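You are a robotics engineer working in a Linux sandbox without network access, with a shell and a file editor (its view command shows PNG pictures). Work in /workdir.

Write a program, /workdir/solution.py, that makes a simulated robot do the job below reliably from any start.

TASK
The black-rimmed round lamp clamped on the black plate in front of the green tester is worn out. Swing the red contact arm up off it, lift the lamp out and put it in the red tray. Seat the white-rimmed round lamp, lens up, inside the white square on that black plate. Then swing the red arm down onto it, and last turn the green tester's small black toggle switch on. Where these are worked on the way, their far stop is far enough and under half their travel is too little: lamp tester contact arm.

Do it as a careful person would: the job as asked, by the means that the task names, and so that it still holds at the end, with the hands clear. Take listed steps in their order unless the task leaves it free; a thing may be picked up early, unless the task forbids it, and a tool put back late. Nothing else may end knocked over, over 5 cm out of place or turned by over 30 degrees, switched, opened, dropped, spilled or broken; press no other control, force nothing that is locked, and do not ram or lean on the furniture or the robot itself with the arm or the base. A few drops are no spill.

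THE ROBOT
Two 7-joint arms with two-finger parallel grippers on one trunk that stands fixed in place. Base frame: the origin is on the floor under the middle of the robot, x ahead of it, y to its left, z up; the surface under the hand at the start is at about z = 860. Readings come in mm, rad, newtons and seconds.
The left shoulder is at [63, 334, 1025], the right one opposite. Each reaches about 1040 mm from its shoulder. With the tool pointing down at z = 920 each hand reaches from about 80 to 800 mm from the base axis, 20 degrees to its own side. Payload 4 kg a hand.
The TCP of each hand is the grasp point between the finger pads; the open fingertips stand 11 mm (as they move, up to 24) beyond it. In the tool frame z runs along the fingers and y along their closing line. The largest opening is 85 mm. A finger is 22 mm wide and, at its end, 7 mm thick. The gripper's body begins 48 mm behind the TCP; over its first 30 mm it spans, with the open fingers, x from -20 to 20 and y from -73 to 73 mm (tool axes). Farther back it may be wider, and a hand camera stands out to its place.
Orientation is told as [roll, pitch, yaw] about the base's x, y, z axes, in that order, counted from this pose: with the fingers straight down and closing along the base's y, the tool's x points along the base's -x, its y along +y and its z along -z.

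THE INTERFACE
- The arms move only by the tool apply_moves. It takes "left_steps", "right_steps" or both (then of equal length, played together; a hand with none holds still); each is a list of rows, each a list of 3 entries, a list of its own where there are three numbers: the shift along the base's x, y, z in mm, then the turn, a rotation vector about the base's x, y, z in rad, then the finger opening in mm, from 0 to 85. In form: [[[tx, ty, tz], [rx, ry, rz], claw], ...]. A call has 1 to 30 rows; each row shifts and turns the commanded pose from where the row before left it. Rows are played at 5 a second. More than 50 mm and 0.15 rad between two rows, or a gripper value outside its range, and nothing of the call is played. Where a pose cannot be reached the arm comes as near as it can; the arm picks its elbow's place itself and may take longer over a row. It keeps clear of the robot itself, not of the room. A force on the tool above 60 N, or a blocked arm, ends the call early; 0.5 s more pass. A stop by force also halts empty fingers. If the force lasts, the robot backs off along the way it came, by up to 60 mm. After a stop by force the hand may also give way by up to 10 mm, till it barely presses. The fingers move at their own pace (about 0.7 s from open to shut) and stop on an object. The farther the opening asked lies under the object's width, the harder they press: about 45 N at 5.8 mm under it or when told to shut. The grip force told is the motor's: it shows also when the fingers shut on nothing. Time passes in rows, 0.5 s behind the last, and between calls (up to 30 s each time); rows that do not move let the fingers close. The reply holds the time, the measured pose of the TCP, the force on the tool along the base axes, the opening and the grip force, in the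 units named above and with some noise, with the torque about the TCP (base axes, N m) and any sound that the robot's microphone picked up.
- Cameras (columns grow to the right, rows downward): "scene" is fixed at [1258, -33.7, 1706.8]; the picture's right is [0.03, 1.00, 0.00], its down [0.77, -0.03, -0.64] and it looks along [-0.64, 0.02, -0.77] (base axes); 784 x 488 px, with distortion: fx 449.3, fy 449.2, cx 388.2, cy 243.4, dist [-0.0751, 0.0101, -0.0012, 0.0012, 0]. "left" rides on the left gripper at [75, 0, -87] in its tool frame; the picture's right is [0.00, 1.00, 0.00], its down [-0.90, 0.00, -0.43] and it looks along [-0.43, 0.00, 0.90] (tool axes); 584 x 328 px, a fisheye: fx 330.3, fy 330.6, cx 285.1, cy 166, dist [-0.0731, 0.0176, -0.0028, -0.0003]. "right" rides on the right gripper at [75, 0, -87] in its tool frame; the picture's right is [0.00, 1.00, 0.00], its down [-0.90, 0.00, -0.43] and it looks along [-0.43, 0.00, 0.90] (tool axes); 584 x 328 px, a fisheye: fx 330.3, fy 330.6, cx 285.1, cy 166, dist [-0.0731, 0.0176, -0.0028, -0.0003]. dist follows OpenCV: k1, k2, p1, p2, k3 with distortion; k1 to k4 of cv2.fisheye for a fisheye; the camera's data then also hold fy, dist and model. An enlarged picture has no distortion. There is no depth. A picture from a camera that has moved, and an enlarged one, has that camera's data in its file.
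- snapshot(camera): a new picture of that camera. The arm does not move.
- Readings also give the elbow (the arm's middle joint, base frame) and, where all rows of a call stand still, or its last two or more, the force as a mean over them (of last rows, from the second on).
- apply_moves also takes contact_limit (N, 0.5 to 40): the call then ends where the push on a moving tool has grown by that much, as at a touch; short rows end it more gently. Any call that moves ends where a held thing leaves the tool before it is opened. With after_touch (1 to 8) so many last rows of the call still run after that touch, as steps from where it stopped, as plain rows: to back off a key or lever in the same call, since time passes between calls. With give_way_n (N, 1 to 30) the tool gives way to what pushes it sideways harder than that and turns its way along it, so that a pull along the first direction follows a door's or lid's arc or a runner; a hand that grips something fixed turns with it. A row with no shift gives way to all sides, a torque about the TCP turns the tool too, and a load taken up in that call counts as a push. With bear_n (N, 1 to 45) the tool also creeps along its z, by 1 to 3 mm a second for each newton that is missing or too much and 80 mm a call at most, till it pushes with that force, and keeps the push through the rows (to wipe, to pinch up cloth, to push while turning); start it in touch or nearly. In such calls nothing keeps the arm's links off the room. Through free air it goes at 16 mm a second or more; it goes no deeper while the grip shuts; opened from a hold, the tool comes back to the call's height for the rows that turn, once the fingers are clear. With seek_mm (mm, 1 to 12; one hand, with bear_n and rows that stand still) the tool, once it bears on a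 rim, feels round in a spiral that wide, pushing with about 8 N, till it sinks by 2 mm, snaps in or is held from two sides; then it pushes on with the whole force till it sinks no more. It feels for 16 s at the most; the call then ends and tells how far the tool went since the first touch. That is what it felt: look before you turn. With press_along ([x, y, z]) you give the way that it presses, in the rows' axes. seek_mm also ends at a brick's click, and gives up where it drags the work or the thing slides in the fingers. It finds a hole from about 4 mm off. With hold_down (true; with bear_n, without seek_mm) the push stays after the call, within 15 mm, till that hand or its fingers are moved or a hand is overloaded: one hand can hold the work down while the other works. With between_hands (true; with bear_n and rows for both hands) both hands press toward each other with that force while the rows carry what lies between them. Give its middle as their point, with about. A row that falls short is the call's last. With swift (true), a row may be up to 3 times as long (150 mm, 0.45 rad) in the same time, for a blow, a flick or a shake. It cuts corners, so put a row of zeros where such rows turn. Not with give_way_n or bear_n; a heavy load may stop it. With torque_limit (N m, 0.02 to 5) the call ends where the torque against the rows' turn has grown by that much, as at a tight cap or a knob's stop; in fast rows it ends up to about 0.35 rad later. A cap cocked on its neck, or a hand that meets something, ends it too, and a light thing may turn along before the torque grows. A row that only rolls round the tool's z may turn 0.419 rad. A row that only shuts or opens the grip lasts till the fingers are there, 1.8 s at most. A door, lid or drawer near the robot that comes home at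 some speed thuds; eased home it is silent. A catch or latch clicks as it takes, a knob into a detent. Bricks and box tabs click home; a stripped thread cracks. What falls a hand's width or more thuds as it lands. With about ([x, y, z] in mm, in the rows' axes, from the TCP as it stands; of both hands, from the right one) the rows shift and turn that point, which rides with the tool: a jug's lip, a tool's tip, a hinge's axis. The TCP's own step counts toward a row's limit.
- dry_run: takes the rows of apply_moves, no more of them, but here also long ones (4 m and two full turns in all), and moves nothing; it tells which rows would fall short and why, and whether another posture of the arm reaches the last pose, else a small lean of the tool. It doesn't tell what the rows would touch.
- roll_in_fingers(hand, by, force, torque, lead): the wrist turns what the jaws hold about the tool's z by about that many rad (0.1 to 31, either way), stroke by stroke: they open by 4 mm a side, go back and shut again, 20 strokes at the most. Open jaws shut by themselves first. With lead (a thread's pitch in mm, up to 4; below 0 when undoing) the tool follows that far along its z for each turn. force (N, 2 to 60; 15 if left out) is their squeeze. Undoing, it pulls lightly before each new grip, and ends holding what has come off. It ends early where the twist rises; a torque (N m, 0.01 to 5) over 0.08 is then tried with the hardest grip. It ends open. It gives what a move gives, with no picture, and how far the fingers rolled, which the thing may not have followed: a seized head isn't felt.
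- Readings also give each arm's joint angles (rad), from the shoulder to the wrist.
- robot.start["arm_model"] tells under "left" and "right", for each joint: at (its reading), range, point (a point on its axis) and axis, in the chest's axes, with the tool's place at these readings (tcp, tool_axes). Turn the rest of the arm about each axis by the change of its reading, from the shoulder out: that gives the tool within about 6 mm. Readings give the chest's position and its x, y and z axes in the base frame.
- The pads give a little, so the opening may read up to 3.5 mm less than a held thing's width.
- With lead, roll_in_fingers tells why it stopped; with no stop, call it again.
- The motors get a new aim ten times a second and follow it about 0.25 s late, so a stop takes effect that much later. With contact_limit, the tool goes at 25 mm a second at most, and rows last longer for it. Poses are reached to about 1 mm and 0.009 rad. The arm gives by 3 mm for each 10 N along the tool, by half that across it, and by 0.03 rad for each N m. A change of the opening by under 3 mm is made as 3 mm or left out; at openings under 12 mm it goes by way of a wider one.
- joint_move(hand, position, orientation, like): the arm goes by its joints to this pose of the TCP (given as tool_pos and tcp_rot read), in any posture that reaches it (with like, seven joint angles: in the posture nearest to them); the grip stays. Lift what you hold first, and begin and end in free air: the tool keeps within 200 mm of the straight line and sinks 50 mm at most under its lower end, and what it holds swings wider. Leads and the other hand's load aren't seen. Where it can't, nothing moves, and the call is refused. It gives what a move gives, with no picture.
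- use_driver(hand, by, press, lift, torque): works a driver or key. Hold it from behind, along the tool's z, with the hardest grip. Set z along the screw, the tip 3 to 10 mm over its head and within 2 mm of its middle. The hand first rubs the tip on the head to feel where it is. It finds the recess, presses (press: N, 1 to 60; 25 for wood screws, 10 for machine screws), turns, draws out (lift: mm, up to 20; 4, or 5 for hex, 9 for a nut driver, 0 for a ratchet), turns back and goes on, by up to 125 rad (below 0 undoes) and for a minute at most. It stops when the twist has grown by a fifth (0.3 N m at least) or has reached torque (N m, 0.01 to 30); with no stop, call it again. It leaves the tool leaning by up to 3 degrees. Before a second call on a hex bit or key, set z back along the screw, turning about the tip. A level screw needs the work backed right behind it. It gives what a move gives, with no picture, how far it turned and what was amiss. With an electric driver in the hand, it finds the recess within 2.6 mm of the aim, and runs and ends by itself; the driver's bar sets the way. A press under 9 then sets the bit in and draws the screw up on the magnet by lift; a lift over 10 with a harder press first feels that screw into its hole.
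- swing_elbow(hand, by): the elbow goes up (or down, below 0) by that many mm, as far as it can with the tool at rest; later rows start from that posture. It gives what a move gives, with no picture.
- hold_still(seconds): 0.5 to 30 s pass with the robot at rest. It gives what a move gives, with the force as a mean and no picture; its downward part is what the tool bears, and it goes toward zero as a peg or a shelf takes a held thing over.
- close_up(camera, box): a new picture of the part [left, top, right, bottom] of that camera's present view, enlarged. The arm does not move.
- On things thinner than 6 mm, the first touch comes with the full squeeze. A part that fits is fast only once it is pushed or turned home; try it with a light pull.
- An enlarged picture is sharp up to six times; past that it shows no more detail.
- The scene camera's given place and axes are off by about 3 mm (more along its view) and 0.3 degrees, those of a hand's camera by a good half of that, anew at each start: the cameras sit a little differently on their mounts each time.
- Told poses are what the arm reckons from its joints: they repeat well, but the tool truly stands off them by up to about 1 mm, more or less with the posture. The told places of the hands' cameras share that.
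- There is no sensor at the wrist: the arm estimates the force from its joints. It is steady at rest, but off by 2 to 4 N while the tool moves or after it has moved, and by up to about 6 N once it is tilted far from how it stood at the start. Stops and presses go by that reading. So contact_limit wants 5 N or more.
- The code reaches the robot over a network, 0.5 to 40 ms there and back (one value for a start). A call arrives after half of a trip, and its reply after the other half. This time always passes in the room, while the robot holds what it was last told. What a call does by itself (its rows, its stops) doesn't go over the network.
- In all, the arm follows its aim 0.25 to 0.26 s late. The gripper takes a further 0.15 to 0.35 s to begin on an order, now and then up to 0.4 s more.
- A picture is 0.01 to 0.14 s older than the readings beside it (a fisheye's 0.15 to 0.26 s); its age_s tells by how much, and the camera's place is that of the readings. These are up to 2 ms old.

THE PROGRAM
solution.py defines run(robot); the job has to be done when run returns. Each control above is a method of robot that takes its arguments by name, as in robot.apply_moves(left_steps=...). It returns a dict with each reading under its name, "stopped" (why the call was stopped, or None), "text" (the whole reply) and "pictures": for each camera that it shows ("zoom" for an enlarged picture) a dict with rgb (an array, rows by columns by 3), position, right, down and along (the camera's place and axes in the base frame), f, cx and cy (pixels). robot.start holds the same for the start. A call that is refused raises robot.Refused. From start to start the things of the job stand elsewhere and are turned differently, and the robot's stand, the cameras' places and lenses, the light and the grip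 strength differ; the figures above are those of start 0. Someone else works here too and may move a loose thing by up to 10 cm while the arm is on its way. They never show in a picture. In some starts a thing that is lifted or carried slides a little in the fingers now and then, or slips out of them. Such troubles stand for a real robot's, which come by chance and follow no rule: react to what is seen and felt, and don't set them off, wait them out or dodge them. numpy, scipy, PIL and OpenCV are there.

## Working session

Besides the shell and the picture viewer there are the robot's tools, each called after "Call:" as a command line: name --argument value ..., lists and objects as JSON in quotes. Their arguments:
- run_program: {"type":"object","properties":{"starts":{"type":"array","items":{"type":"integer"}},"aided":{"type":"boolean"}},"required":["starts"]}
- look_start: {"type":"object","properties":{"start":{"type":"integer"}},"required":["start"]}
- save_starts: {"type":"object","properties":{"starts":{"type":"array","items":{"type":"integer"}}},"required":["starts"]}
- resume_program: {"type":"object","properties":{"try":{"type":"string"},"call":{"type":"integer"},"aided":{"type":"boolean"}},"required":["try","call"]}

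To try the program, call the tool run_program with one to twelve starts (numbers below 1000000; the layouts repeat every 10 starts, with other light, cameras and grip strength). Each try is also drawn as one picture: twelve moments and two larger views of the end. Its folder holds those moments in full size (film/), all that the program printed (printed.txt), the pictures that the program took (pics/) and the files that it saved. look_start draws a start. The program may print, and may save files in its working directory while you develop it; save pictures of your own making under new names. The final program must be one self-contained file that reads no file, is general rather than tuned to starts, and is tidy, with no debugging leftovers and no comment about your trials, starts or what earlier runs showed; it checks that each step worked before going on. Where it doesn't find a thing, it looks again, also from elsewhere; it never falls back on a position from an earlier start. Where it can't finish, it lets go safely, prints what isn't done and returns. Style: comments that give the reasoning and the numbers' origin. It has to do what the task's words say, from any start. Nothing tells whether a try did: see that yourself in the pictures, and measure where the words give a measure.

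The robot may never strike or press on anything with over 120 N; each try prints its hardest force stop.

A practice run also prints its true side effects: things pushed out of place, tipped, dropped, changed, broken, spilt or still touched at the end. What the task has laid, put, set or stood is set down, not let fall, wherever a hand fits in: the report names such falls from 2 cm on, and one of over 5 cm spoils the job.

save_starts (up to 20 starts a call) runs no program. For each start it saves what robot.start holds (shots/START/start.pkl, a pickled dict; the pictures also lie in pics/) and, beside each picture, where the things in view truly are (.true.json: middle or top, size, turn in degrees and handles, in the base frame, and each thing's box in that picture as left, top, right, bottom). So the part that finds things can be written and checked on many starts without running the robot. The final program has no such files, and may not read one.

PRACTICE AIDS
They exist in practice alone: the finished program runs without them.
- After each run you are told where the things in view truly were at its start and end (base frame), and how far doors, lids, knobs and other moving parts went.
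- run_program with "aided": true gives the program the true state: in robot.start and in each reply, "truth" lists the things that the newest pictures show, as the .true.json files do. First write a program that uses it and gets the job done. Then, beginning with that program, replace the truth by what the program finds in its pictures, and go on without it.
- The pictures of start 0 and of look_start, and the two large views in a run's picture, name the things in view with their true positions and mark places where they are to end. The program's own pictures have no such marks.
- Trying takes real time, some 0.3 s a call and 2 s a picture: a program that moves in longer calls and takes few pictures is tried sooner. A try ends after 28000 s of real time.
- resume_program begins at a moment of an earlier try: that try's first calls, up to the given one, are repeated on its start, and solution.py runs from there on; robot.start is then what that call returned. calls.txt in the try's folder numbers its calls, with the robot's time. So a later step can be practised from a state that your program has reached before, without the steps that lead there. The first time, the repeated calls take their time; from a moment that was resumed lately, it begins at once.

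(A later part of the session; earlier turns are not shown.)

```bash
cd /workdir; ls; ls w runs; cat w/p1.py
```

```text
pics
runs
shots
solution.py
start0
w
runs:
002_start0
003_start0
004_start0
005_start0
006_start0
006_start2

w:
a.png
b.png
base.py
cam.py
e2.py
e3.py
e4.py
m.py
mont.py
p1.py
runs
shots
t1.py
t2.py
vis0.py
vis1.py
"""Swaps the worn lamp on the green tester's plate for the new one and switches the tester on.

The scene camera tells roughly where things are; the hand cameras then fit each thing's outline.
The hand on the tester's side works the contact arm and the toggle. The other hand moves the lamps,
leaning 40 degrees: so it passes beside the raised arm and reaches a tray that is too far away for
an upright tool. Lengths are mm, angles rad, forces N.
"""
from collections import namedtuple

import cv2
import numpy as np
from scipy.optimize import least_squares
from scipy.spatial.transform import Rotation

deg = np.radians
UP = np.array([0.0, 0.0, 1.0])

BENCH_Z = 860.0                           # about, as the task tells; measured once the plate is found
SEARCH_AREA = (200, -650, 1200, 650)      # x and y limits of what the hands can reach

# The sizes of the things, measured in pictures and by touch. The plate's frame has its origin on
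# the plate in the middle of the white square, x from the hinge toward it and y away from the tester.
PLATE = (-130.0, -55.0, 70.0, 55.0)
PLATE_HEIGHT = 18.0
SQUARE_INNER, SQUARE_OUTER, SQUARE_HEIGHT = 36.0, 42.0, 6.0     # half widths; it is a raised fence
HINGE = np.array([-90.0, 0.0, 32.0])
BAR = ((-2.0, 80.0), (-8.0, 8.0), (-6.0, 6.0))                  # along, across, thick; from the hinge
ARM_DOWN, ARM_UP = deg(2), deg(90)                              # its stops, above the level
TOGGLE_PIVOT = np.array([50.0, -90.0, 52.0])
TOGGLE_OFF, TOGGLE_ON = deg(-25), deg(25)                       # its stops, above the level
LAMP_RADIUS, LENS_RADIUS, LAMP_HEIGHT = 33.0, 25.7, 11.0
LAMP_SHOULDER = 7.5                                             # above this the rim is rounded off
TRAY_OUTER, TRAY_INNER = np.array([73.0, 53.0]), np.array([66.0, 46.0])     # half sizes at the rim
TRAY_HEIGHT, TRAY_FLOOR = 30.0, 4.0

Lamp = namedtuple("Lamp", "name worn")
WORN, NEW = Lamp("black-rimmed lamp", True), Lamp("white-rimmed lamp", False)


class Unfinished(Exception):
    """The job cannot go on."""


class Slipped(Exception):
    """The lamp has left the fingers."""


# ---------------------------------------------------------------------------------------- geometry

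def wrap(angle):
    return (angle + np.pi) % (2 * np.pi) - np.pi


def level(heading):
    """The level unit vector of a heading."""
    return np.array([np.cos(heading), np.sin(heading), 0.0])


def tool_axes(heading, lean=0.0):
    """Tool axes (columns): the camera stands out toward `heading` and the fingers lean that way.

    So the camera is on the upper side and the fingers close level, across the heading.
    """
    x = np.cos(lean) * level(heading) + np.sin(lean) * UP
    z = np.sin(lean) * level(heading) - np.cos(lean) * UP
    return np.column_stack([x, np.cross(z, x), z])


class Frame:
    """The place and heading of a thing that stands level."""

    def __init__(self, x, y, z, yaw):
        self.origin, self.yaw = np.array([x, y, z], float), yaw
        self.axes = np.column_stack([level(yaw), level(yaw + np.pi / 2), UP])

    def to_base(self, points):
        return self.origin + np.asarray(points, float) @ self.axes.T

    def from_base(self, points):
        return (np.asarray(points, float) - self.origin) @ self.axes


def edge(start, end, count):
    """Points along a straight edge, and its direction at each."""
    start, end = np.array(start, float), np.array(end, float)
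    way = (end - start) / np.linalg.norm(end - start)
    return np.linspace(start, end, count), np.tile(way, (count, 1))


def join(edges):
    return np.vstack([e[0] for e in edges]), np.vstack([e[1] for e in edges])


def rectangle(half_x, half_y, corner, count):
    """The four sides, short of the corners, running clockwise as seen from above."""
    x, y = half_x - corner, half_y - corner
    return join([edge((half_x, y, 0), (half_x, -y, 0), count),
                 edge((x, -half_y, 0), (-x, -half_y, 0), count),
                 edge((-half_x, -y, 0), (-half_x, y, 0), count),
                 edge((-x, half_y, 0), (x, half_y, 0), count)])


def circle(radius, count=72):
    """A circle, running clockwise as seen from above."""
    out = np.array([level(a) for a in np.arange(count) * 2 * np.pi / count])
    return radius * out, np.cross(out, UP)


def silhouette(outline, eye, foot, top):
    """Lifts a wall's outline to where it is seen against its background.

    That is its foot where the wall faces the eye and its top where it faces away.
    """
    points, ways = outline
    faces_eye = np.sum((eye - points) * np.cross(UP, ways), axis=1) > 0
    return points + np.outer(np.where(faces_eye, foot, top), UP), ways


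# ------------------------------------------------------------------------------------------ vision

class View:
    """One picture with its camera, and the colour measures that tell the things apart."""

    def __init__(self, picture, shift=0.0):
        self.camera = picture
        self.eye = np.array(picture["position"], float) + shift
        self.axes = np.column_stack([picture[k] for k in ("right", "down", "along")])
        self.rgb = picture["rgb"].astype(np.float32)
        r, g, b = np.moveaxis(self.rgb, 2, 0)
        self.bright = self.rgb.max(axis=2)
        self.pale = self.rgb.min(axis=2)                  # white, but not the yellowish wood
        self.white = 2 * self.pale - self.bright          # the same, more so for white in shade
        # Green is under 0.4 of red on the tray and the arm, and over 0.7 of it on the wood.
        self.red = 255 * np.clip((0.75 - (np.maximum(g, b) + 12) / (r + 1)) / 0.4, 0, 1)

    def project(self, points):
        """Pixels of base points, by OpenCV's lens models; far outside for those out of view."""
        local = (np.asarray(points, float) - self.eye) @ self.axes
        depth = np.maximum(local[..., 2], 1e-3)
        x, y = local[..., 0] / depth, local[..., 1] / depth
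        r2, k = x * x + y * y, self.camera["dist"]
        if self.camera.get("model") == "fisheye":
            r = np.sqrt(r2) + 1e-9
            t = np.arctan(r)
            scale = t / r * np.polyval([k[3], k[2], k[1], k[0], 1], t * t)
            x, y = x * scale, y * scale
        else:
            q = np.minimum(r2, 2.0)       # beyond the picture's corner the polynomial folds back
            scale = np.polyval([k[4], k[1], k[0], 1], q)
            x, y = (x * scale + 2 * k[2] * x * y + k[3] * (q + 2 * x * x),
                    y * scale + 2 * k[3] * x * y + k[2] * (q + 2 * y * y))
        pixels = np.stack([self.camera["cx"] + self.camera["f"] * x,
                           self.camera["cy"] + self.camera["fy"] * y], axis=-1)
        return np.where(local[..., 2:] > 1, np.clip(pixels, -1e4, 1e4), -1e4)

    @staticmethod
    def sample(image, pixels, outside=0.0):
        u, v = np.moveaxis(pixels.astype(np.float32), -1, 0)
        return cv2.remap(image, u, v, cv2.INTER_LINEAR, borderValue=float(outside))

    def match(self, image, z, area, pattern, size, yaws=(0.0,), count=3):
        """The best places (x, y, yaw) of a pattern in the image as seen from above on the plane z.

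        pattern(x, y) gives the expected shade, or NaN where it doesn't matter, within +-size.
        Normalised correlation makes the score independent of light and colour cast.
        """
        cell = 2.0
        x, y = np.meshgrid(np.arange(area[0], area[2], cell), np.arange(area[1], area[3], cell))
        pixels = self.project(np.stack([x, y, np.full_like(x, z)], axis=-1))
        top = self.sample(image, pixels, np.median(image))
        px, py = np.meshgrid(*[np.arange(-size, size + 1, cell)] * 2)
        best, best_yaw = np.full(top.shape, -1.0), np.zeros(top.shape)
        for yaw in yaws:
            c, s = np.cos(yaw), np.sin(yaw)
            shade = pattern(c * px + s * py, c * py - s * px)
            weight = (np.isfinite(shade) / np.isfinite(shade).sum()).astype(np.float32)
            kernel = np.nan_to_num((shade - np.nanmean(shade)) / np.nanstd(shade)) * weight
            variance = cv2.filter2D(top * top, -1, weight) - cv2.filter2D(top, -1, weight) ** 2
            # 15 grey levels of added spread keep faint grain from scoring.
            score = cv2.filter2D(top, -1, kernel.astype(np.float32)) / np.sqrt(abs(variance) + 15 ** 2)
            best_yaw[score > best] = yaw
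            best = np.maximum(best, score)
        places = []
        for _ in range(count):
            at = np.unravel_index(best.argmax(), best.shape)
            if best[at] < 0.35:
                break
            places.append((x[at], y[at], best_yaw[at]))
            best[np.hypot(x - x[at], y - y[at]) < 30] = -1
        return places

    def fit(self, image, outline, start, spread, reach):
        """Moves an outline onto the image's edges, looking up to `reach` pixels to each side.

        outline(values) gives points and directions, with the lighter side to the right of them in
        the picture. `spread` is how well the start values are known. Returns the values and the
        share of the outline that lies within a pixel or so of an edge.
        """
        image = cv2.GaussianBlur(image, (0, 0), 0.8)
        # One more unknown: blur and glare shift all edges alike, by a few tenths of a pixel.
        start, spread = np.r_[start, 0.0], np.r_[spread, 0.3]
        values = start
        for span in (reach, reach / 2, min(reach / 2, 3), 2):
            points, ways = outline(values[:-1])
            pixels = self.project(points)
            along = self.project(points + 0.5 * ways) - pixels
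            along /= np.linalg.norm(along, axis=1, keepdims=True) + 1e-9
            darker = np.column_stack([along[:, 1], -along[:, 0]])
            steps = np.arange(-span - 1, span + 1.1, 0.25)
            lines = pixels[:, None] + steps[None, :, None] * darker[:, None]
            profile = sum(self.sample(image, lines + k * along[:, None], np.nan) for k in (-1, 0, 1)) / 3
            fall = np.nan_to_num(profile[:, :-8] - profile[:, 8:])      # over two pixels
            at = fall.argmax(axis=1)
            found = (fall.max(axis=1) > 12) & (at > 0) & (at < fall.shape[1] - 1)
            edges = pixels + steps[4:-4][at, None] * darker

            def misses(v):
                return np.sum((self.project(outline(v[:-1])[0]) - edges) * darker, axis=1)[found] + v[-1]

            values = least_squares(lambda v: np.r_[misses(v), (v - start) / spread], values,
                                   loss="cauchy", f_scale=span / 4, x_scale=spread).x
        return values[:-1], np.sum(abs(misses(values)) < 1.2) / len(points)

    def pixels_across(self, length, place):
        """How many pixels a length covers at that place."""
        return length * self.camera["f"] / np.linalg.norm(place - self.eye)


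def around(place, radius):
    return place[0] - radius, place[1] - radius, place[0] + radius, place[1] + radius


def camera_error(view, tcp, axes):
    """By how much a hand camera stands off its told place (tool axes), or None.

    The wide open pads are 85 mm apart and end 11 mm beyond the TCP; wherever they seem to be
    instead is the camera's error. With their rounded corners they look 19.4 mm wide, not 22.
    """
    edges = []
    for side in (1, -1):
        for start, end, count in (((-9.7, 42.5, 6), (-9.7, 42.5, -18), 12),
                                  ((6, 42.5, 10.7), (-6, 42.5, 10.7), 10),
                                  ((9.7, 48, 10.7), (9.7, 44, 10.7), 6)):
            points, ways = edge(start, end, count)
            edges.append((points * [1, side, 1], ways * [side, 1, side]))
    points, ways = join(edges)
    seen, share = view.fit(view.bright, lambda v: (tcp + (points + v) @ axes.T, ways @ axes.T),
                           [0, 0, 0], [3, 3, 3], 14)
    return -seen if share > 0.6 else None


def fit_plate(view, guess, reach=5.0):
    """The plate's frame from both sides of the white square, or None if it isn't near the guess."""
    eye = guess.from_base(view.eye)
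    inner = rectangle(SQUARE_INNER, SQUARE_INNER, 3, 12)
    points, ways = join([silhouette(rectangle(SQUARE_OUTER, SQUARE_OUTER, 3, 12), eye, 0, SQUARE_HEIGHT),
                         silhouette((inner[0], -inner[1]), eye, 0, SQUARE_HEIGHT)])

    def outline(v):
        frame = Frame(*v)
        return frame.to_base(points), ways @ frame.axes.T

    values, share = view.fit(view.bright, outline, [*guess.origin, guess.yaw], [10, 10, 4, 0.1],
                             max(3.0, view.pixels_across(reach, guess.origin)))
    return Frame(*values) if share > 0.5 else None


def find_plate(view, area=SEARCH_AREA):
    """Looks for a white square on black; the red arm then tells which way it is turned."""
    def pattern(x, y):
        ring = np.maximum(abs(x), abs(y))
        ignored = (ring > PLATE[3]) | (np.hypot(x, y) < LAMP_RADIUS)
        return np.where(ignored, np.nan, 1.0 * ((ring > SQUARE_INNER) & (ring <= SQUARE_OUTER)))

    z = BENCH_Z + PLATE_HEIGHT
    for x, y, yaw in view.match(view.pale, z + SQUARE_HEIGHT, area, pattern, 80, deg(np.arange(0, 90, 5))):
        square = fit_plate(view, Frame(x, y, z, yaw))
        if square is None:
            continue
        for quarter in range(4):
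            plate = Frame(*square.origin, wrap(square.yaw + quarter * np.pi / 2))
            if arm_angle(view, plate, deg(6)) is not None:
                return plate
    return None


def arm_angle(view, plate, step=deg(1)):
    """The angle at which the red bar's outline covers the picture's red best, or None."""
    corners = np.array([(a, b, c) for a in BAR[0] for b in BAR[1] for c in BAR[2]])
    red, overlap = view.red / 255, {}
    for angle in np.arange(deg(-4), deg(97), step):
        turned = Rotation.from_rotvec([0, -angle, 0]).apply(corners)
        hull = cv2.convexHull(view.project(plate.to_base(HINGE + turned)).astype(np.float32))
        mask = np.zeros(red.shape, np.uint8)
        cv2.fillConvexPoly(mask, np.round(hull * 16).astype(np.int32), 255, cv2.LINE_AA, 4)
        overlap[angle] = mask / 255
    swept = cv2.dilate(sum(overlap.values()), np.ones((9, 9))) > 0
    scores = {a: np.minimum(m, red)[swept].sum() / (np.maximum(m, red)[swept].sum() + 1)
              for a, m in overlap.items()}
    angle = max(scores, key=scores.get)
    return angle if scores[angle] > 0.45 else None


def fit_lamp(view, lamp, guess, reach=5.0):
    """The middle of a lamp's underside, or None if it isn't near the guess.

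    The worn lamp shows best by its lens in the black rim, the new one by its whole outline.
    Their known diameter gives the height.
    """
    if lamp.worn:
        image, (points, ways) = view.pale, circle(LENS_RADIUS)
        points = points + LAMP_HEIGHT * UP
    else:
        image = view.white
        points, ways = silhouette(circle(LAMP_RADIUS), view.eye - guess, 1, LAMP_SHOULDER)
    foot, share = view.fit(image, lambda v: (v + points, ways), guess, [10, 10, 5],
                           max(3.0, view.pixels_across(reach, guess)))
    middle, rim = (np.median(view.sample(view.pale, view.project(foot + circle(r)[0] + 10 * UP)[None]))
                   for r in (12, 28.5))
    right_rim = (rim < 0.6 * middle) == lamp.worn
    return foot if share > 0.45 and right_rim and middle > np.median(view.pale) else None


def find_lamp(view, lamp, z, area=SEARCH_AREA):
    """Looks for a white disc, of the lens's size in a black rim or of the whole lamp's size."""
    inside, outside = (LENS_RADIUS, LAMP_RADIUS) if lamp.worn else (LAMP_RADIUS, 48)

    def pattern(x, y):
        return np.where(np.hypot(x, y) > outside, np.nan, 1.0 * (np.hypot(x, y) < inside))

    image = view.pale if lamp.worn else view.white
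    for x, y, _ in view.match(image, z + LAMP_SHOULDER, area, pattern, 48, count=5):
        foot = fit_lamp(view, lamp, np.array([x, y, z]))
        if foot is not None:
            return foot
    return None


def fit_tray(view, guess, reach=8.0):
    """The red tray's frame (origin on the bench), or None if it isn't near the guess."""
    # The rim overhangs by 3 mm, so low down a wall only shows from well outside.
    points, ways = rectangle(*TRAY_OUTER, 16, 20)
    points, ways = silhouette((points, ways), guess.from_base(view.eye), TRAY_HEIGHT - 4, TRAY_HEIGHT)

    def outline(v):
        frame = Frame(v[0], v[1], guess.origin[2], v[2])
        return frame.to_base(points), ways @ frame.axes.T

    values, share = view.fit(view.red, outline, [*guess.origin[:2], guess.yaw], [15, 15, 0.2],
                             max(3.0, view.pixels_across(reach, guess.origin)))
    return Frame(values[0], values[1], guess.origin[2], values[2]) if share > 0.3 else None


def find_tray(view, z, area=SEARCH_AREA):
    """Looks for a red rectangle of the tray's size."""
    def pattern(x, y):
        outside = np.maximum(abs(x) - TRAY_OUTER[0], abs(y) - TRAY_OUTER[1])
        return np.where(outside > 20, np.nan, 1.0 * (outside < 0))

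    for x, y, yaw in view.match(view.red, z + TRAY_HEIGHT, area, pattern, 120, deg(np.arange(0, 180, 5))):
        tray = fit_tray(view, Frame(x, y, z, yaw))
        if tray is not None:
            return tray
    return None
```

```bash
cd /workdir; cat w/base.py; echo ------; cat w/e4.py; echo ------; cat w/t1.py; echo ------; cat w/t2.py; echo -----; cat w/cam.py; cat w/mont.py
```

```text
import numpy as np, pickle, cv2
from scipy.spatial.transform import Rotation as Rot
R0 = np.diag([-1.0, 1.0, -1.0])
def tool_axes(az, tilt):
    ca, sa, ct, st = np.cos(az), np.sin(az), np.cos(tilt), np.sin(tilt)
    x = np.array([ct*ca, ct*sa, st]); z = np.array([st*ca, st*sa, -ct])
    return np.column_stack([x, np.cross(z, x), z])
def wrap(a): return (a+np.pi) % (2*np.pi) - np.pi
class Hand:
    def __init__(s, robot, name, shared):
        s.robot, s.name, s.sh = robot, name, shared
        s.claw = 85.
        s.sign = 1 if name=='right' else -1
        s.shoulder = np.array([60., -330*s.sign, 1025]); s.cp, s.cR = s.pos, s.R
    @property
    def pos(s): return np.array(s.sh['last'][s.name+'_tool_pos'], float)
    @property
    def R(s): return Rot.from_euler('xyz', s.sh['last'][s.name+'_tcp_rot']).as_matrix() @ R0
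    @property
    def force(s): return np.array(s.sh['last'][s.name+'_wrist_force'])
    def att(s):
        R = s.R
        az = np.arctan2(R[1,1], R[0,1]) + np.pi/2
        return az, np.arctan2(R[2,0], -R[2,2])
    def rep(s, tag=''):
        r = s.sh['last']; n = s.name
        extra = [l for l in r['text'].split('\n') if not l.startswith(('t:','left_','right_','chest')) and 'joints allow' not in l]
        print(tag, n, 't', r['t'], s.pos, np.round(np.degrees(s.att()),1), 'F', r[n+'_wrist_force'], 'T', r[n+'_ft_torque'], 'w', r[n+'_grip_width'], r[n+'_grasp_force'], (r['stopped'] or '')[:30], [e[:150] for e in extra if not e.startswith('stopped')])
    def play(s, poses, claw=None, tag='', **kw):
        if claw is not None: s.claw = claw
        p, R = s.cp, s.cR
        rows = []
        for q, Q in poses:
            rows.append([[float(v) for v in q-p], [float(v) for v in Rot.from_matrix(Q@R.T).as_rotvec()], float(s.claw)])
            p, R = q, Q
        for i in range(0, len(rows), 30):
            s.sh['last'] = s.robot.apply_moves(**{s.name+'_steps': rows[i:i+30]}, **kw)
            s.rep(tag)
            if s.sh['last']['stopped'] or 'out of reach' in s.sh['last']['text']: p, R = s.pos, s.R; break
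        s.cp, s.cR = p, R
        return s.sh['last']
    def go(s, pos, az=None, tilt=None, claw=None, step=40, tag='', **kw):
        pos = np.array(pos, float); p0 = s.cp
        a0, t0 = s.att()
        if az is None: az = a0
        if tilt is None: tilt = t0
        rad = lambda p: np.arctan2(p[1]-s.shoulder[1], p[0]-s.shoulder[0])
        q7 = s.sh['last'][s.name+'_joint angles'][6]
        ref = rad(p0) + s.sign*q7
        a0 = ref + wrap(a0-ref)
        a1 = rad(pos) + wrap(az-rad(pos))
        n = int(max(1, np.ceil(np.linalg.norm(pos-p0)/step), np.ceil(np.hypot(a1-a0, tilt-t0)/0.13)))
        return s.play([(p0+(pos-p0)*u, tool_axes(a0+(a1-a0)*u, t0+(tilt-t0)*u)) for u in np.arange(1,n+1)/n], claw, tag, **kw)
    def grip(s, claw, tag='grip'):
        s.claw = claw
        s.sh['last'] = s.robot.apply_moves(**{s.name+'_steps': [[[0,0,0],[0,0,0],float(claw)]]*2})
        s.rep(tag)
------
D=np.radians
def run(robot):
    sh={'last':robot.start}
    L,R=Hand(robot,'left',sh),Hand(robot,'right',sh)
    T={t['name']:t for t in robot.start['truth']}
    N=np.array(T['lamp tester nest']['top']); P=np.array(T['lamp tester contact arm']['pivot']); S=np.array(T['lamp tester switch']['pivot'])
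    W=[np.array(t['centre']) for t in robot.start['truth'] if t['name']=='puck lamp' and t['centre'][2]<870][0]
    Y=np.array(T['reject tray']['centre'])
    L.go([400,280,1150],D(-45),D(20))
    def arc(a): return P+[62*np.cos(D(a)),0,62*np.sin(D(a))+12]
    R.go(N+[-10,0,170],0,0,claw=85)
    robot.snapshot(camera='right')
    R.claw=40
    R.go(arc(2)+[0,0,30],0,0)
    R.go(arc(2),0,0,step=10,contact_limit=8)
    R.grip(13)
    for a0,a1 in [(2,20),(20,45),(45,68)]:
        R.play([(arc(a),tool_axes(0,0)) for a in np.linspace(a0,a1,6)[1:]],tag='swing')
    R.play([(arc(a),tool_axes(0,0)) for a in np.linspace(68,104,25)[1:]],tag='end',contact_limit=8)
    robot.snapshot(camera='right')
    R.grip(40)
    R.go(R.cp+[0,0,70],0,0)
    R.go(N+[-20,60,150],D(-90),D(35),claw=85)
    robot.snapshot(camera='right')
    R.go([330,-330,1180],0,0)
    t=D(40); az=D(-90)
    L.go(N+[0,130,70],az,t,claw=85)
    robot.snapshot(camera='left')
    L.claw=76
    L.go(N+[0,3.6,45],az,t)
    robot.snapshot(camera='left')
    L.go(N+[0,3.6,30],az,t)
    L.go(N+[0,3.6,18],az,t,step=1,contact_limit=6)
    L.go(L.cp+[0,0,3],az,t)
    L.grip(50)
    L.go(L.cp+[0,0,22],az,t,step=5)
    L.go(L.cp+[0,130,0],az,t,step=25)
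    a=D((T['reject tray']['yaw']+60)%90-60); u=np.array([np.cos(a),np.sin(a),0])
    L.go(Y+[0,0,55]-70*u,a,t,step=25)
    robot.snapshot(camera='left')
    L.go(Y+[0,0,52]-10*u,a,t,step=25)
    robot.snapshot(camera='left')
    L.go(Y+[0,0,20]-10*u,a,t,step=10,contact_limit=8)
    L.go(Y+[0,0,0]-10*u,a,t,step=1,contact_limit=6)
    L.grip(68)
    L.go(L.cp+[0,0,60],a,t,step=10)
    robot.snapshot(camera='left')
    a=np.arctan2(W[1]-330,W[0]-60); u=np.array([np.cos(a),np.sin(a),0])
    L.go(W+[0,0,70]-40*u,a,t,claw=85)
    robot.snapshot(camera='left')
    robot.close_up(camera='left',box=[195,40,395,240])
    L.go(W+[0,0,35]-3.6*u,a,t)
    robot.snapshot(camera='left')
    L.go(W+[0,0,18]-3.6*u,a,t,step=10,contact_limit=8)
    L.go(W+[0,0,0]-3.6*u,a,t,step=1,contact_limit=6)
    L.go(L.cp+[0,0,8.5],a,t)
    L.grip(50)
    L.go(L.cp+[0,0,40],a,t,step=5)
    robot.snapshot(camera='left')
    L.go(N+[0,120,45],az,t,step=25)
    L.go(N+[0,3.6,45],az,t,step=25)
    robot.snapshot(camera='left')
    L.go(N+[0,3.6,33],az,t)
    robot.snapshot(camera='left')
    L.go(N+[0,3.6,18],az,t,step=1,contact_limit=6)
    L.grip(74)
    L.go(N+[0,3.6,50],az,t,step=10)
    robot.snapshot(camera='left')
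    L.go(N+[0,130,60],az,t)
    L.go([400,280,1150],D(-45),D(20))
    R.go(arc(90)+[0,0,60],0,0,claw=40)
    R.go(arc(90),0,0,step=10,contact_limit=8)
    R.grip(13)
    for a0,a1 in [(90,70),(70,45),(45,24)]:
        R.play([(arc(a),tool_axes(0,0)) for a in np.linspace(a0,a1,6)[1:]],tag='swing')
    R.play([(arc(a),tool_axes(0,0)) for a in np.linspace(24,-12,25)[1:]],tag='end',contact_limit=8)
    R.grip(40)
    R.go(R.cp+[0,0,130],0,0)
    t=D(30)
    def tog(a): return S+[0,27*np.cos(D(a)),27*np.sin(D(a))]-16*tool_axes(az,t)[:,2]
    R.go(N+[20,40,150],az,D(35),claw=85)
    robot.snapshot(camera='right')
    R.go(tog(-25)-60*tool_axes(az,t)[:,2],az,t,claw=35)
    robot.snapshot(camera='right')
    R.go(tog(-25),az,t,step=10,contact_limit=8)
    robot.snapshot(camera='right')
    R.grip(7)
    for a0,a1 in [(-25,-15),(-15,-5),(-5,5),(5,15)]:
        R.play([(tog(a),tool_axes(az,t)) for a in np.linspace(a0,a1,4)[1:]],tag='toggle')
    R.play([(tog(a),tool_axes(az,t)) for a in np.linspace(15,45,15)[1:]],tag='end',contact_limit=8)
    R.grip(35)
    robot.snapshot(camera='right')
    R.go(R.cp-60*tool_axes(az,t)[:,2],az,t)
    R.go(N+[20,40,150],az,D(35),claw=85)
    robot.snapshot(camera='right')
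------
import sys, pickle, json, time; sys.path.insert(0,'/workdir/w')
import importlib; import p1 as S; import numpy as np
from scipy.spatial.transform import Rotation as Rot
np.set_printoptions(precision=1,suppress=True,linewidth=200)
log=[]
of=S.View.fit
def fit(self,*a):
    v,s=of(self,*a); log.append(round(float(s),2)); return v,s
S.View.fit=fit
def truth(s):
    T={}
    for c in ['scene','left','right']:
        for t in json.load(open(f'/workdir/shots/{s}/pics/000_{c}.true.json'))['things']:
            n=t['name']
            if n=='puck lamp': n='worn' if t['centre'][2]>875 else 'new'
            T[n]=t
    return T
if __name__=='__main__':
  for s in map(int,sys.argv[1:]):
    d=pickle.load(open(f'/workdir/shots/{s}/start.pkl','rb')); T=truth(s)
    v=S.View(d['pictures']['scene']); t0=time.time(); out=[s]
    p=S.find_plate(v); out+=['P',None if p is None else np.r_[p.origin-T['lamp tester nest']['top'],np.degrees(S.wrap(p.yaw))],log[:]]; log.clear()
    for k,l in (('new',S.NEW),('worn',S.WORN)):
        f=S.find_lamp(v,l,878. if l.worn else 860.); out+=[k,None if f is None else f+[0,0,5.5]-T[k]['centre'],log[:]]; log.clear()
    y=S.find_tray(v,860.); out+=['T',None if y is None else np.r_[y.origin[:2]-T['reject tray']['centre'][:2],(np.degrees(y.yaw)-T['reject tray']['yaw']+90)%180-90],log[:]]; log.clear()
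    for h in ('left','right'):
        R=Rot.from_euler('xyz',d[h+'_tcp_rot']).as_matrix()@np.diag([-1,1,-1.])
        S.camera_error(S.View(d['pictures'][h]),np.array(d[h+'_tool_pos']),R)
    print(*[str(o).replace('np.float64','') for o in out],*map(float,log),round(time.time()-t0,1)); log.clear()
------
from t1 import *
from cam import load
import cv2
def tool(pic):
    z=0.43*(-pic['down'])*0; M=np.column_stack([pic['right'],pic['down'],pic['along']])
    c,s=0.9029,0.4299
    return M@np.array([[0,-c,-s],[1,0,0],[0,-s,c]]).T
for s,files in ((0,['003_start0/004_right','003_start0/020_right','003_start0/025_left','003_start0/031_left','006_start0/004_right','006_start0/019_right','006_start0/025_left','006_start0/035_left','006_start0/037_left','004_start0/062_left','004_start0/064_left','004_start0/059_left']),(2,['006_start2/004_right','006_start2/019_right'])):
    d=pickle.load(open(f'/workdir/shots/{s}/start.pkl','rb')); T=truth(s); err={}
    for h in ('left','right'):
        R=Rot.from_euler('xyz',d[h+'_tcp_rot']).as_matrix()@np.diag([-1,1,-1.])
        err[h]=S.camera_error(S.View(d['pictures'][h]),np.array(d[h+'_tool_pos']),R)
    print(err); log.clear()
    for f in files:
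        pic=load('/workdir/runs/'+f.replace('/','/pics/')+'.png'); v=S.View(pic,tool(pic)@err[f.split('_')[-1]])
        N=np.array(T['lamp tester nest']['top']); out=[f]
        p=S.fit_plate(v,S.Frame(*(N+[2,-2,1]),0.02),5)
        if p is not None:
            a=S.arm_angle(v,p); out+=['P',np.r_[p.origin-N,np.degrees(p.yaw)],a and round(np.degrees(a)),log[:]]
        log.clear()
        for k,l in (('new',S.NEW),('worn',S.WORN)):
            c=np.array(T[k]['centre'])-[0,0,5.5]
            g=S.find_lamp(v,l,c[2],S.around(c,150))
            if g is not None: out+=[k,g-c,log[:]]
            log.clear()
        y=S.find_tray(v,860.); 
        if y is not None: out+=['T',np.r_[y.origin[:2]-T['reject tray']['centre'][:2],(np.degrees(y.yaw)-T['reject tray']['yaw']+90)%180-90],log[:]]
        log.clear(); print(*out)
-----
import numpy as np, cv2, json
def load(path):
    p=json.load(open(path[:-4]+'.json')); p['rgb']=cv2.imread(path)[:,:,::-1].copy()
    for k in ('position','right','down','along'): p[k]=np.array(p[k],float)
    return p
def project(pic,P):
    d=np.asarray(P,float)-pic['position']
    z=np.maximum(d@pic['along'],1e-3); x=d@pic['right']/z; y=d@pic['down']/z
    k=pic.get('dist')
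    if k is not None:
        r2=x*x+y*y
        if pic.get('model')=='fisheye':
            r=np.sqrt(r2)+1e-12; t=np.arctan(r); t2=t*t
            s=t*(1+t2*(k[0]+t2*(k[1]+t2*(k[2]+t2*k[3]))))/r; x,y=x*s,y*s
        else:
            s=1+r2*(k[0]+r2*(k[1]+r2*k[4]))
            x,y=x*s+2*k[2]*x*y+k[3]*(r2+2*x*x), y*s+k[2]*(r2+2*y*y)+2*k[3]*x*y
    return np.stack([pic['cx']+pic['f']*x,pic['cy']+pic.get('fy',pic['f'])*y],-1)
def ray(pic,uv):
    uv=np.asarray(uv,float).reshape(-1,1,2)
    K=np.array([[pic['f'],0,pic['cx']],[0,pic.get('fy',pic['f']),pic['cy']],[0,0,1]])
    k=pic.get('dist')
    if k is None: n=cv2.undistortPoints(uv,K,None)
    elif pic.get('model')=='fisheye': n=cv2.fisheye.undistortPoints(uv,K,np.array(k[:4],float))
    else: n=cv2.undistortPoints(uv,K,np.array(k,float))
    n=n.reshape(-1,2)
    return n[:,:1]*pic['right']+n[:,1:]*pic['down']+pic['along']
def onplane(pic,uv,axis,val):
    d=ray(pic,uv); return pic['position']+d*((val-pic['position'][axis])/d[:,axis:axis+1])
def tri(*obs):
    A=np.zeros((3,3));b=np.zeros(3)
    for pic,uv in obs:
        d=ray(pic,uv)[0]; d/=np.linalg.norm(d); M=np.eye(3)-np.outer(d,d); A+=M; b+=M@pic['position']
    return np.linalg.solve(A,b)
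import sys, cv2, numpy as np, os
cols=int(sys.argv[1]); W=int(sys.argv[2]); ims=[]
for f in sys.argv[3:]:
    im=cv2.imread(f); im=cv2.resize(im,(W,int(im.shape[0]*W/im.shape[1])),interpolation=cv2.INTER_CUBIC if W>im.shape[1] else cv2.INTER_AREA)
    cv2.putText(im,os.path.basename(f)[:-4],(5,15),0,0.5,(255,0,255),1); ims.append(im)
rows=[]
for i in range(0,len(ims),cols):
    r=ims[i:i+cols]; H=max(x.shape[0] for x in r)
    r=[np.pad(x,((0,H-x.shape[0]),(0,0),(0,0))) for x in r]+[np.zeros((H,W,3),np.uint8)]*(cols-len(r))
    rows.append(np.hstack(r))
cv2.imwrite('/workdir/w/a.png',np.vstack(rows))
```

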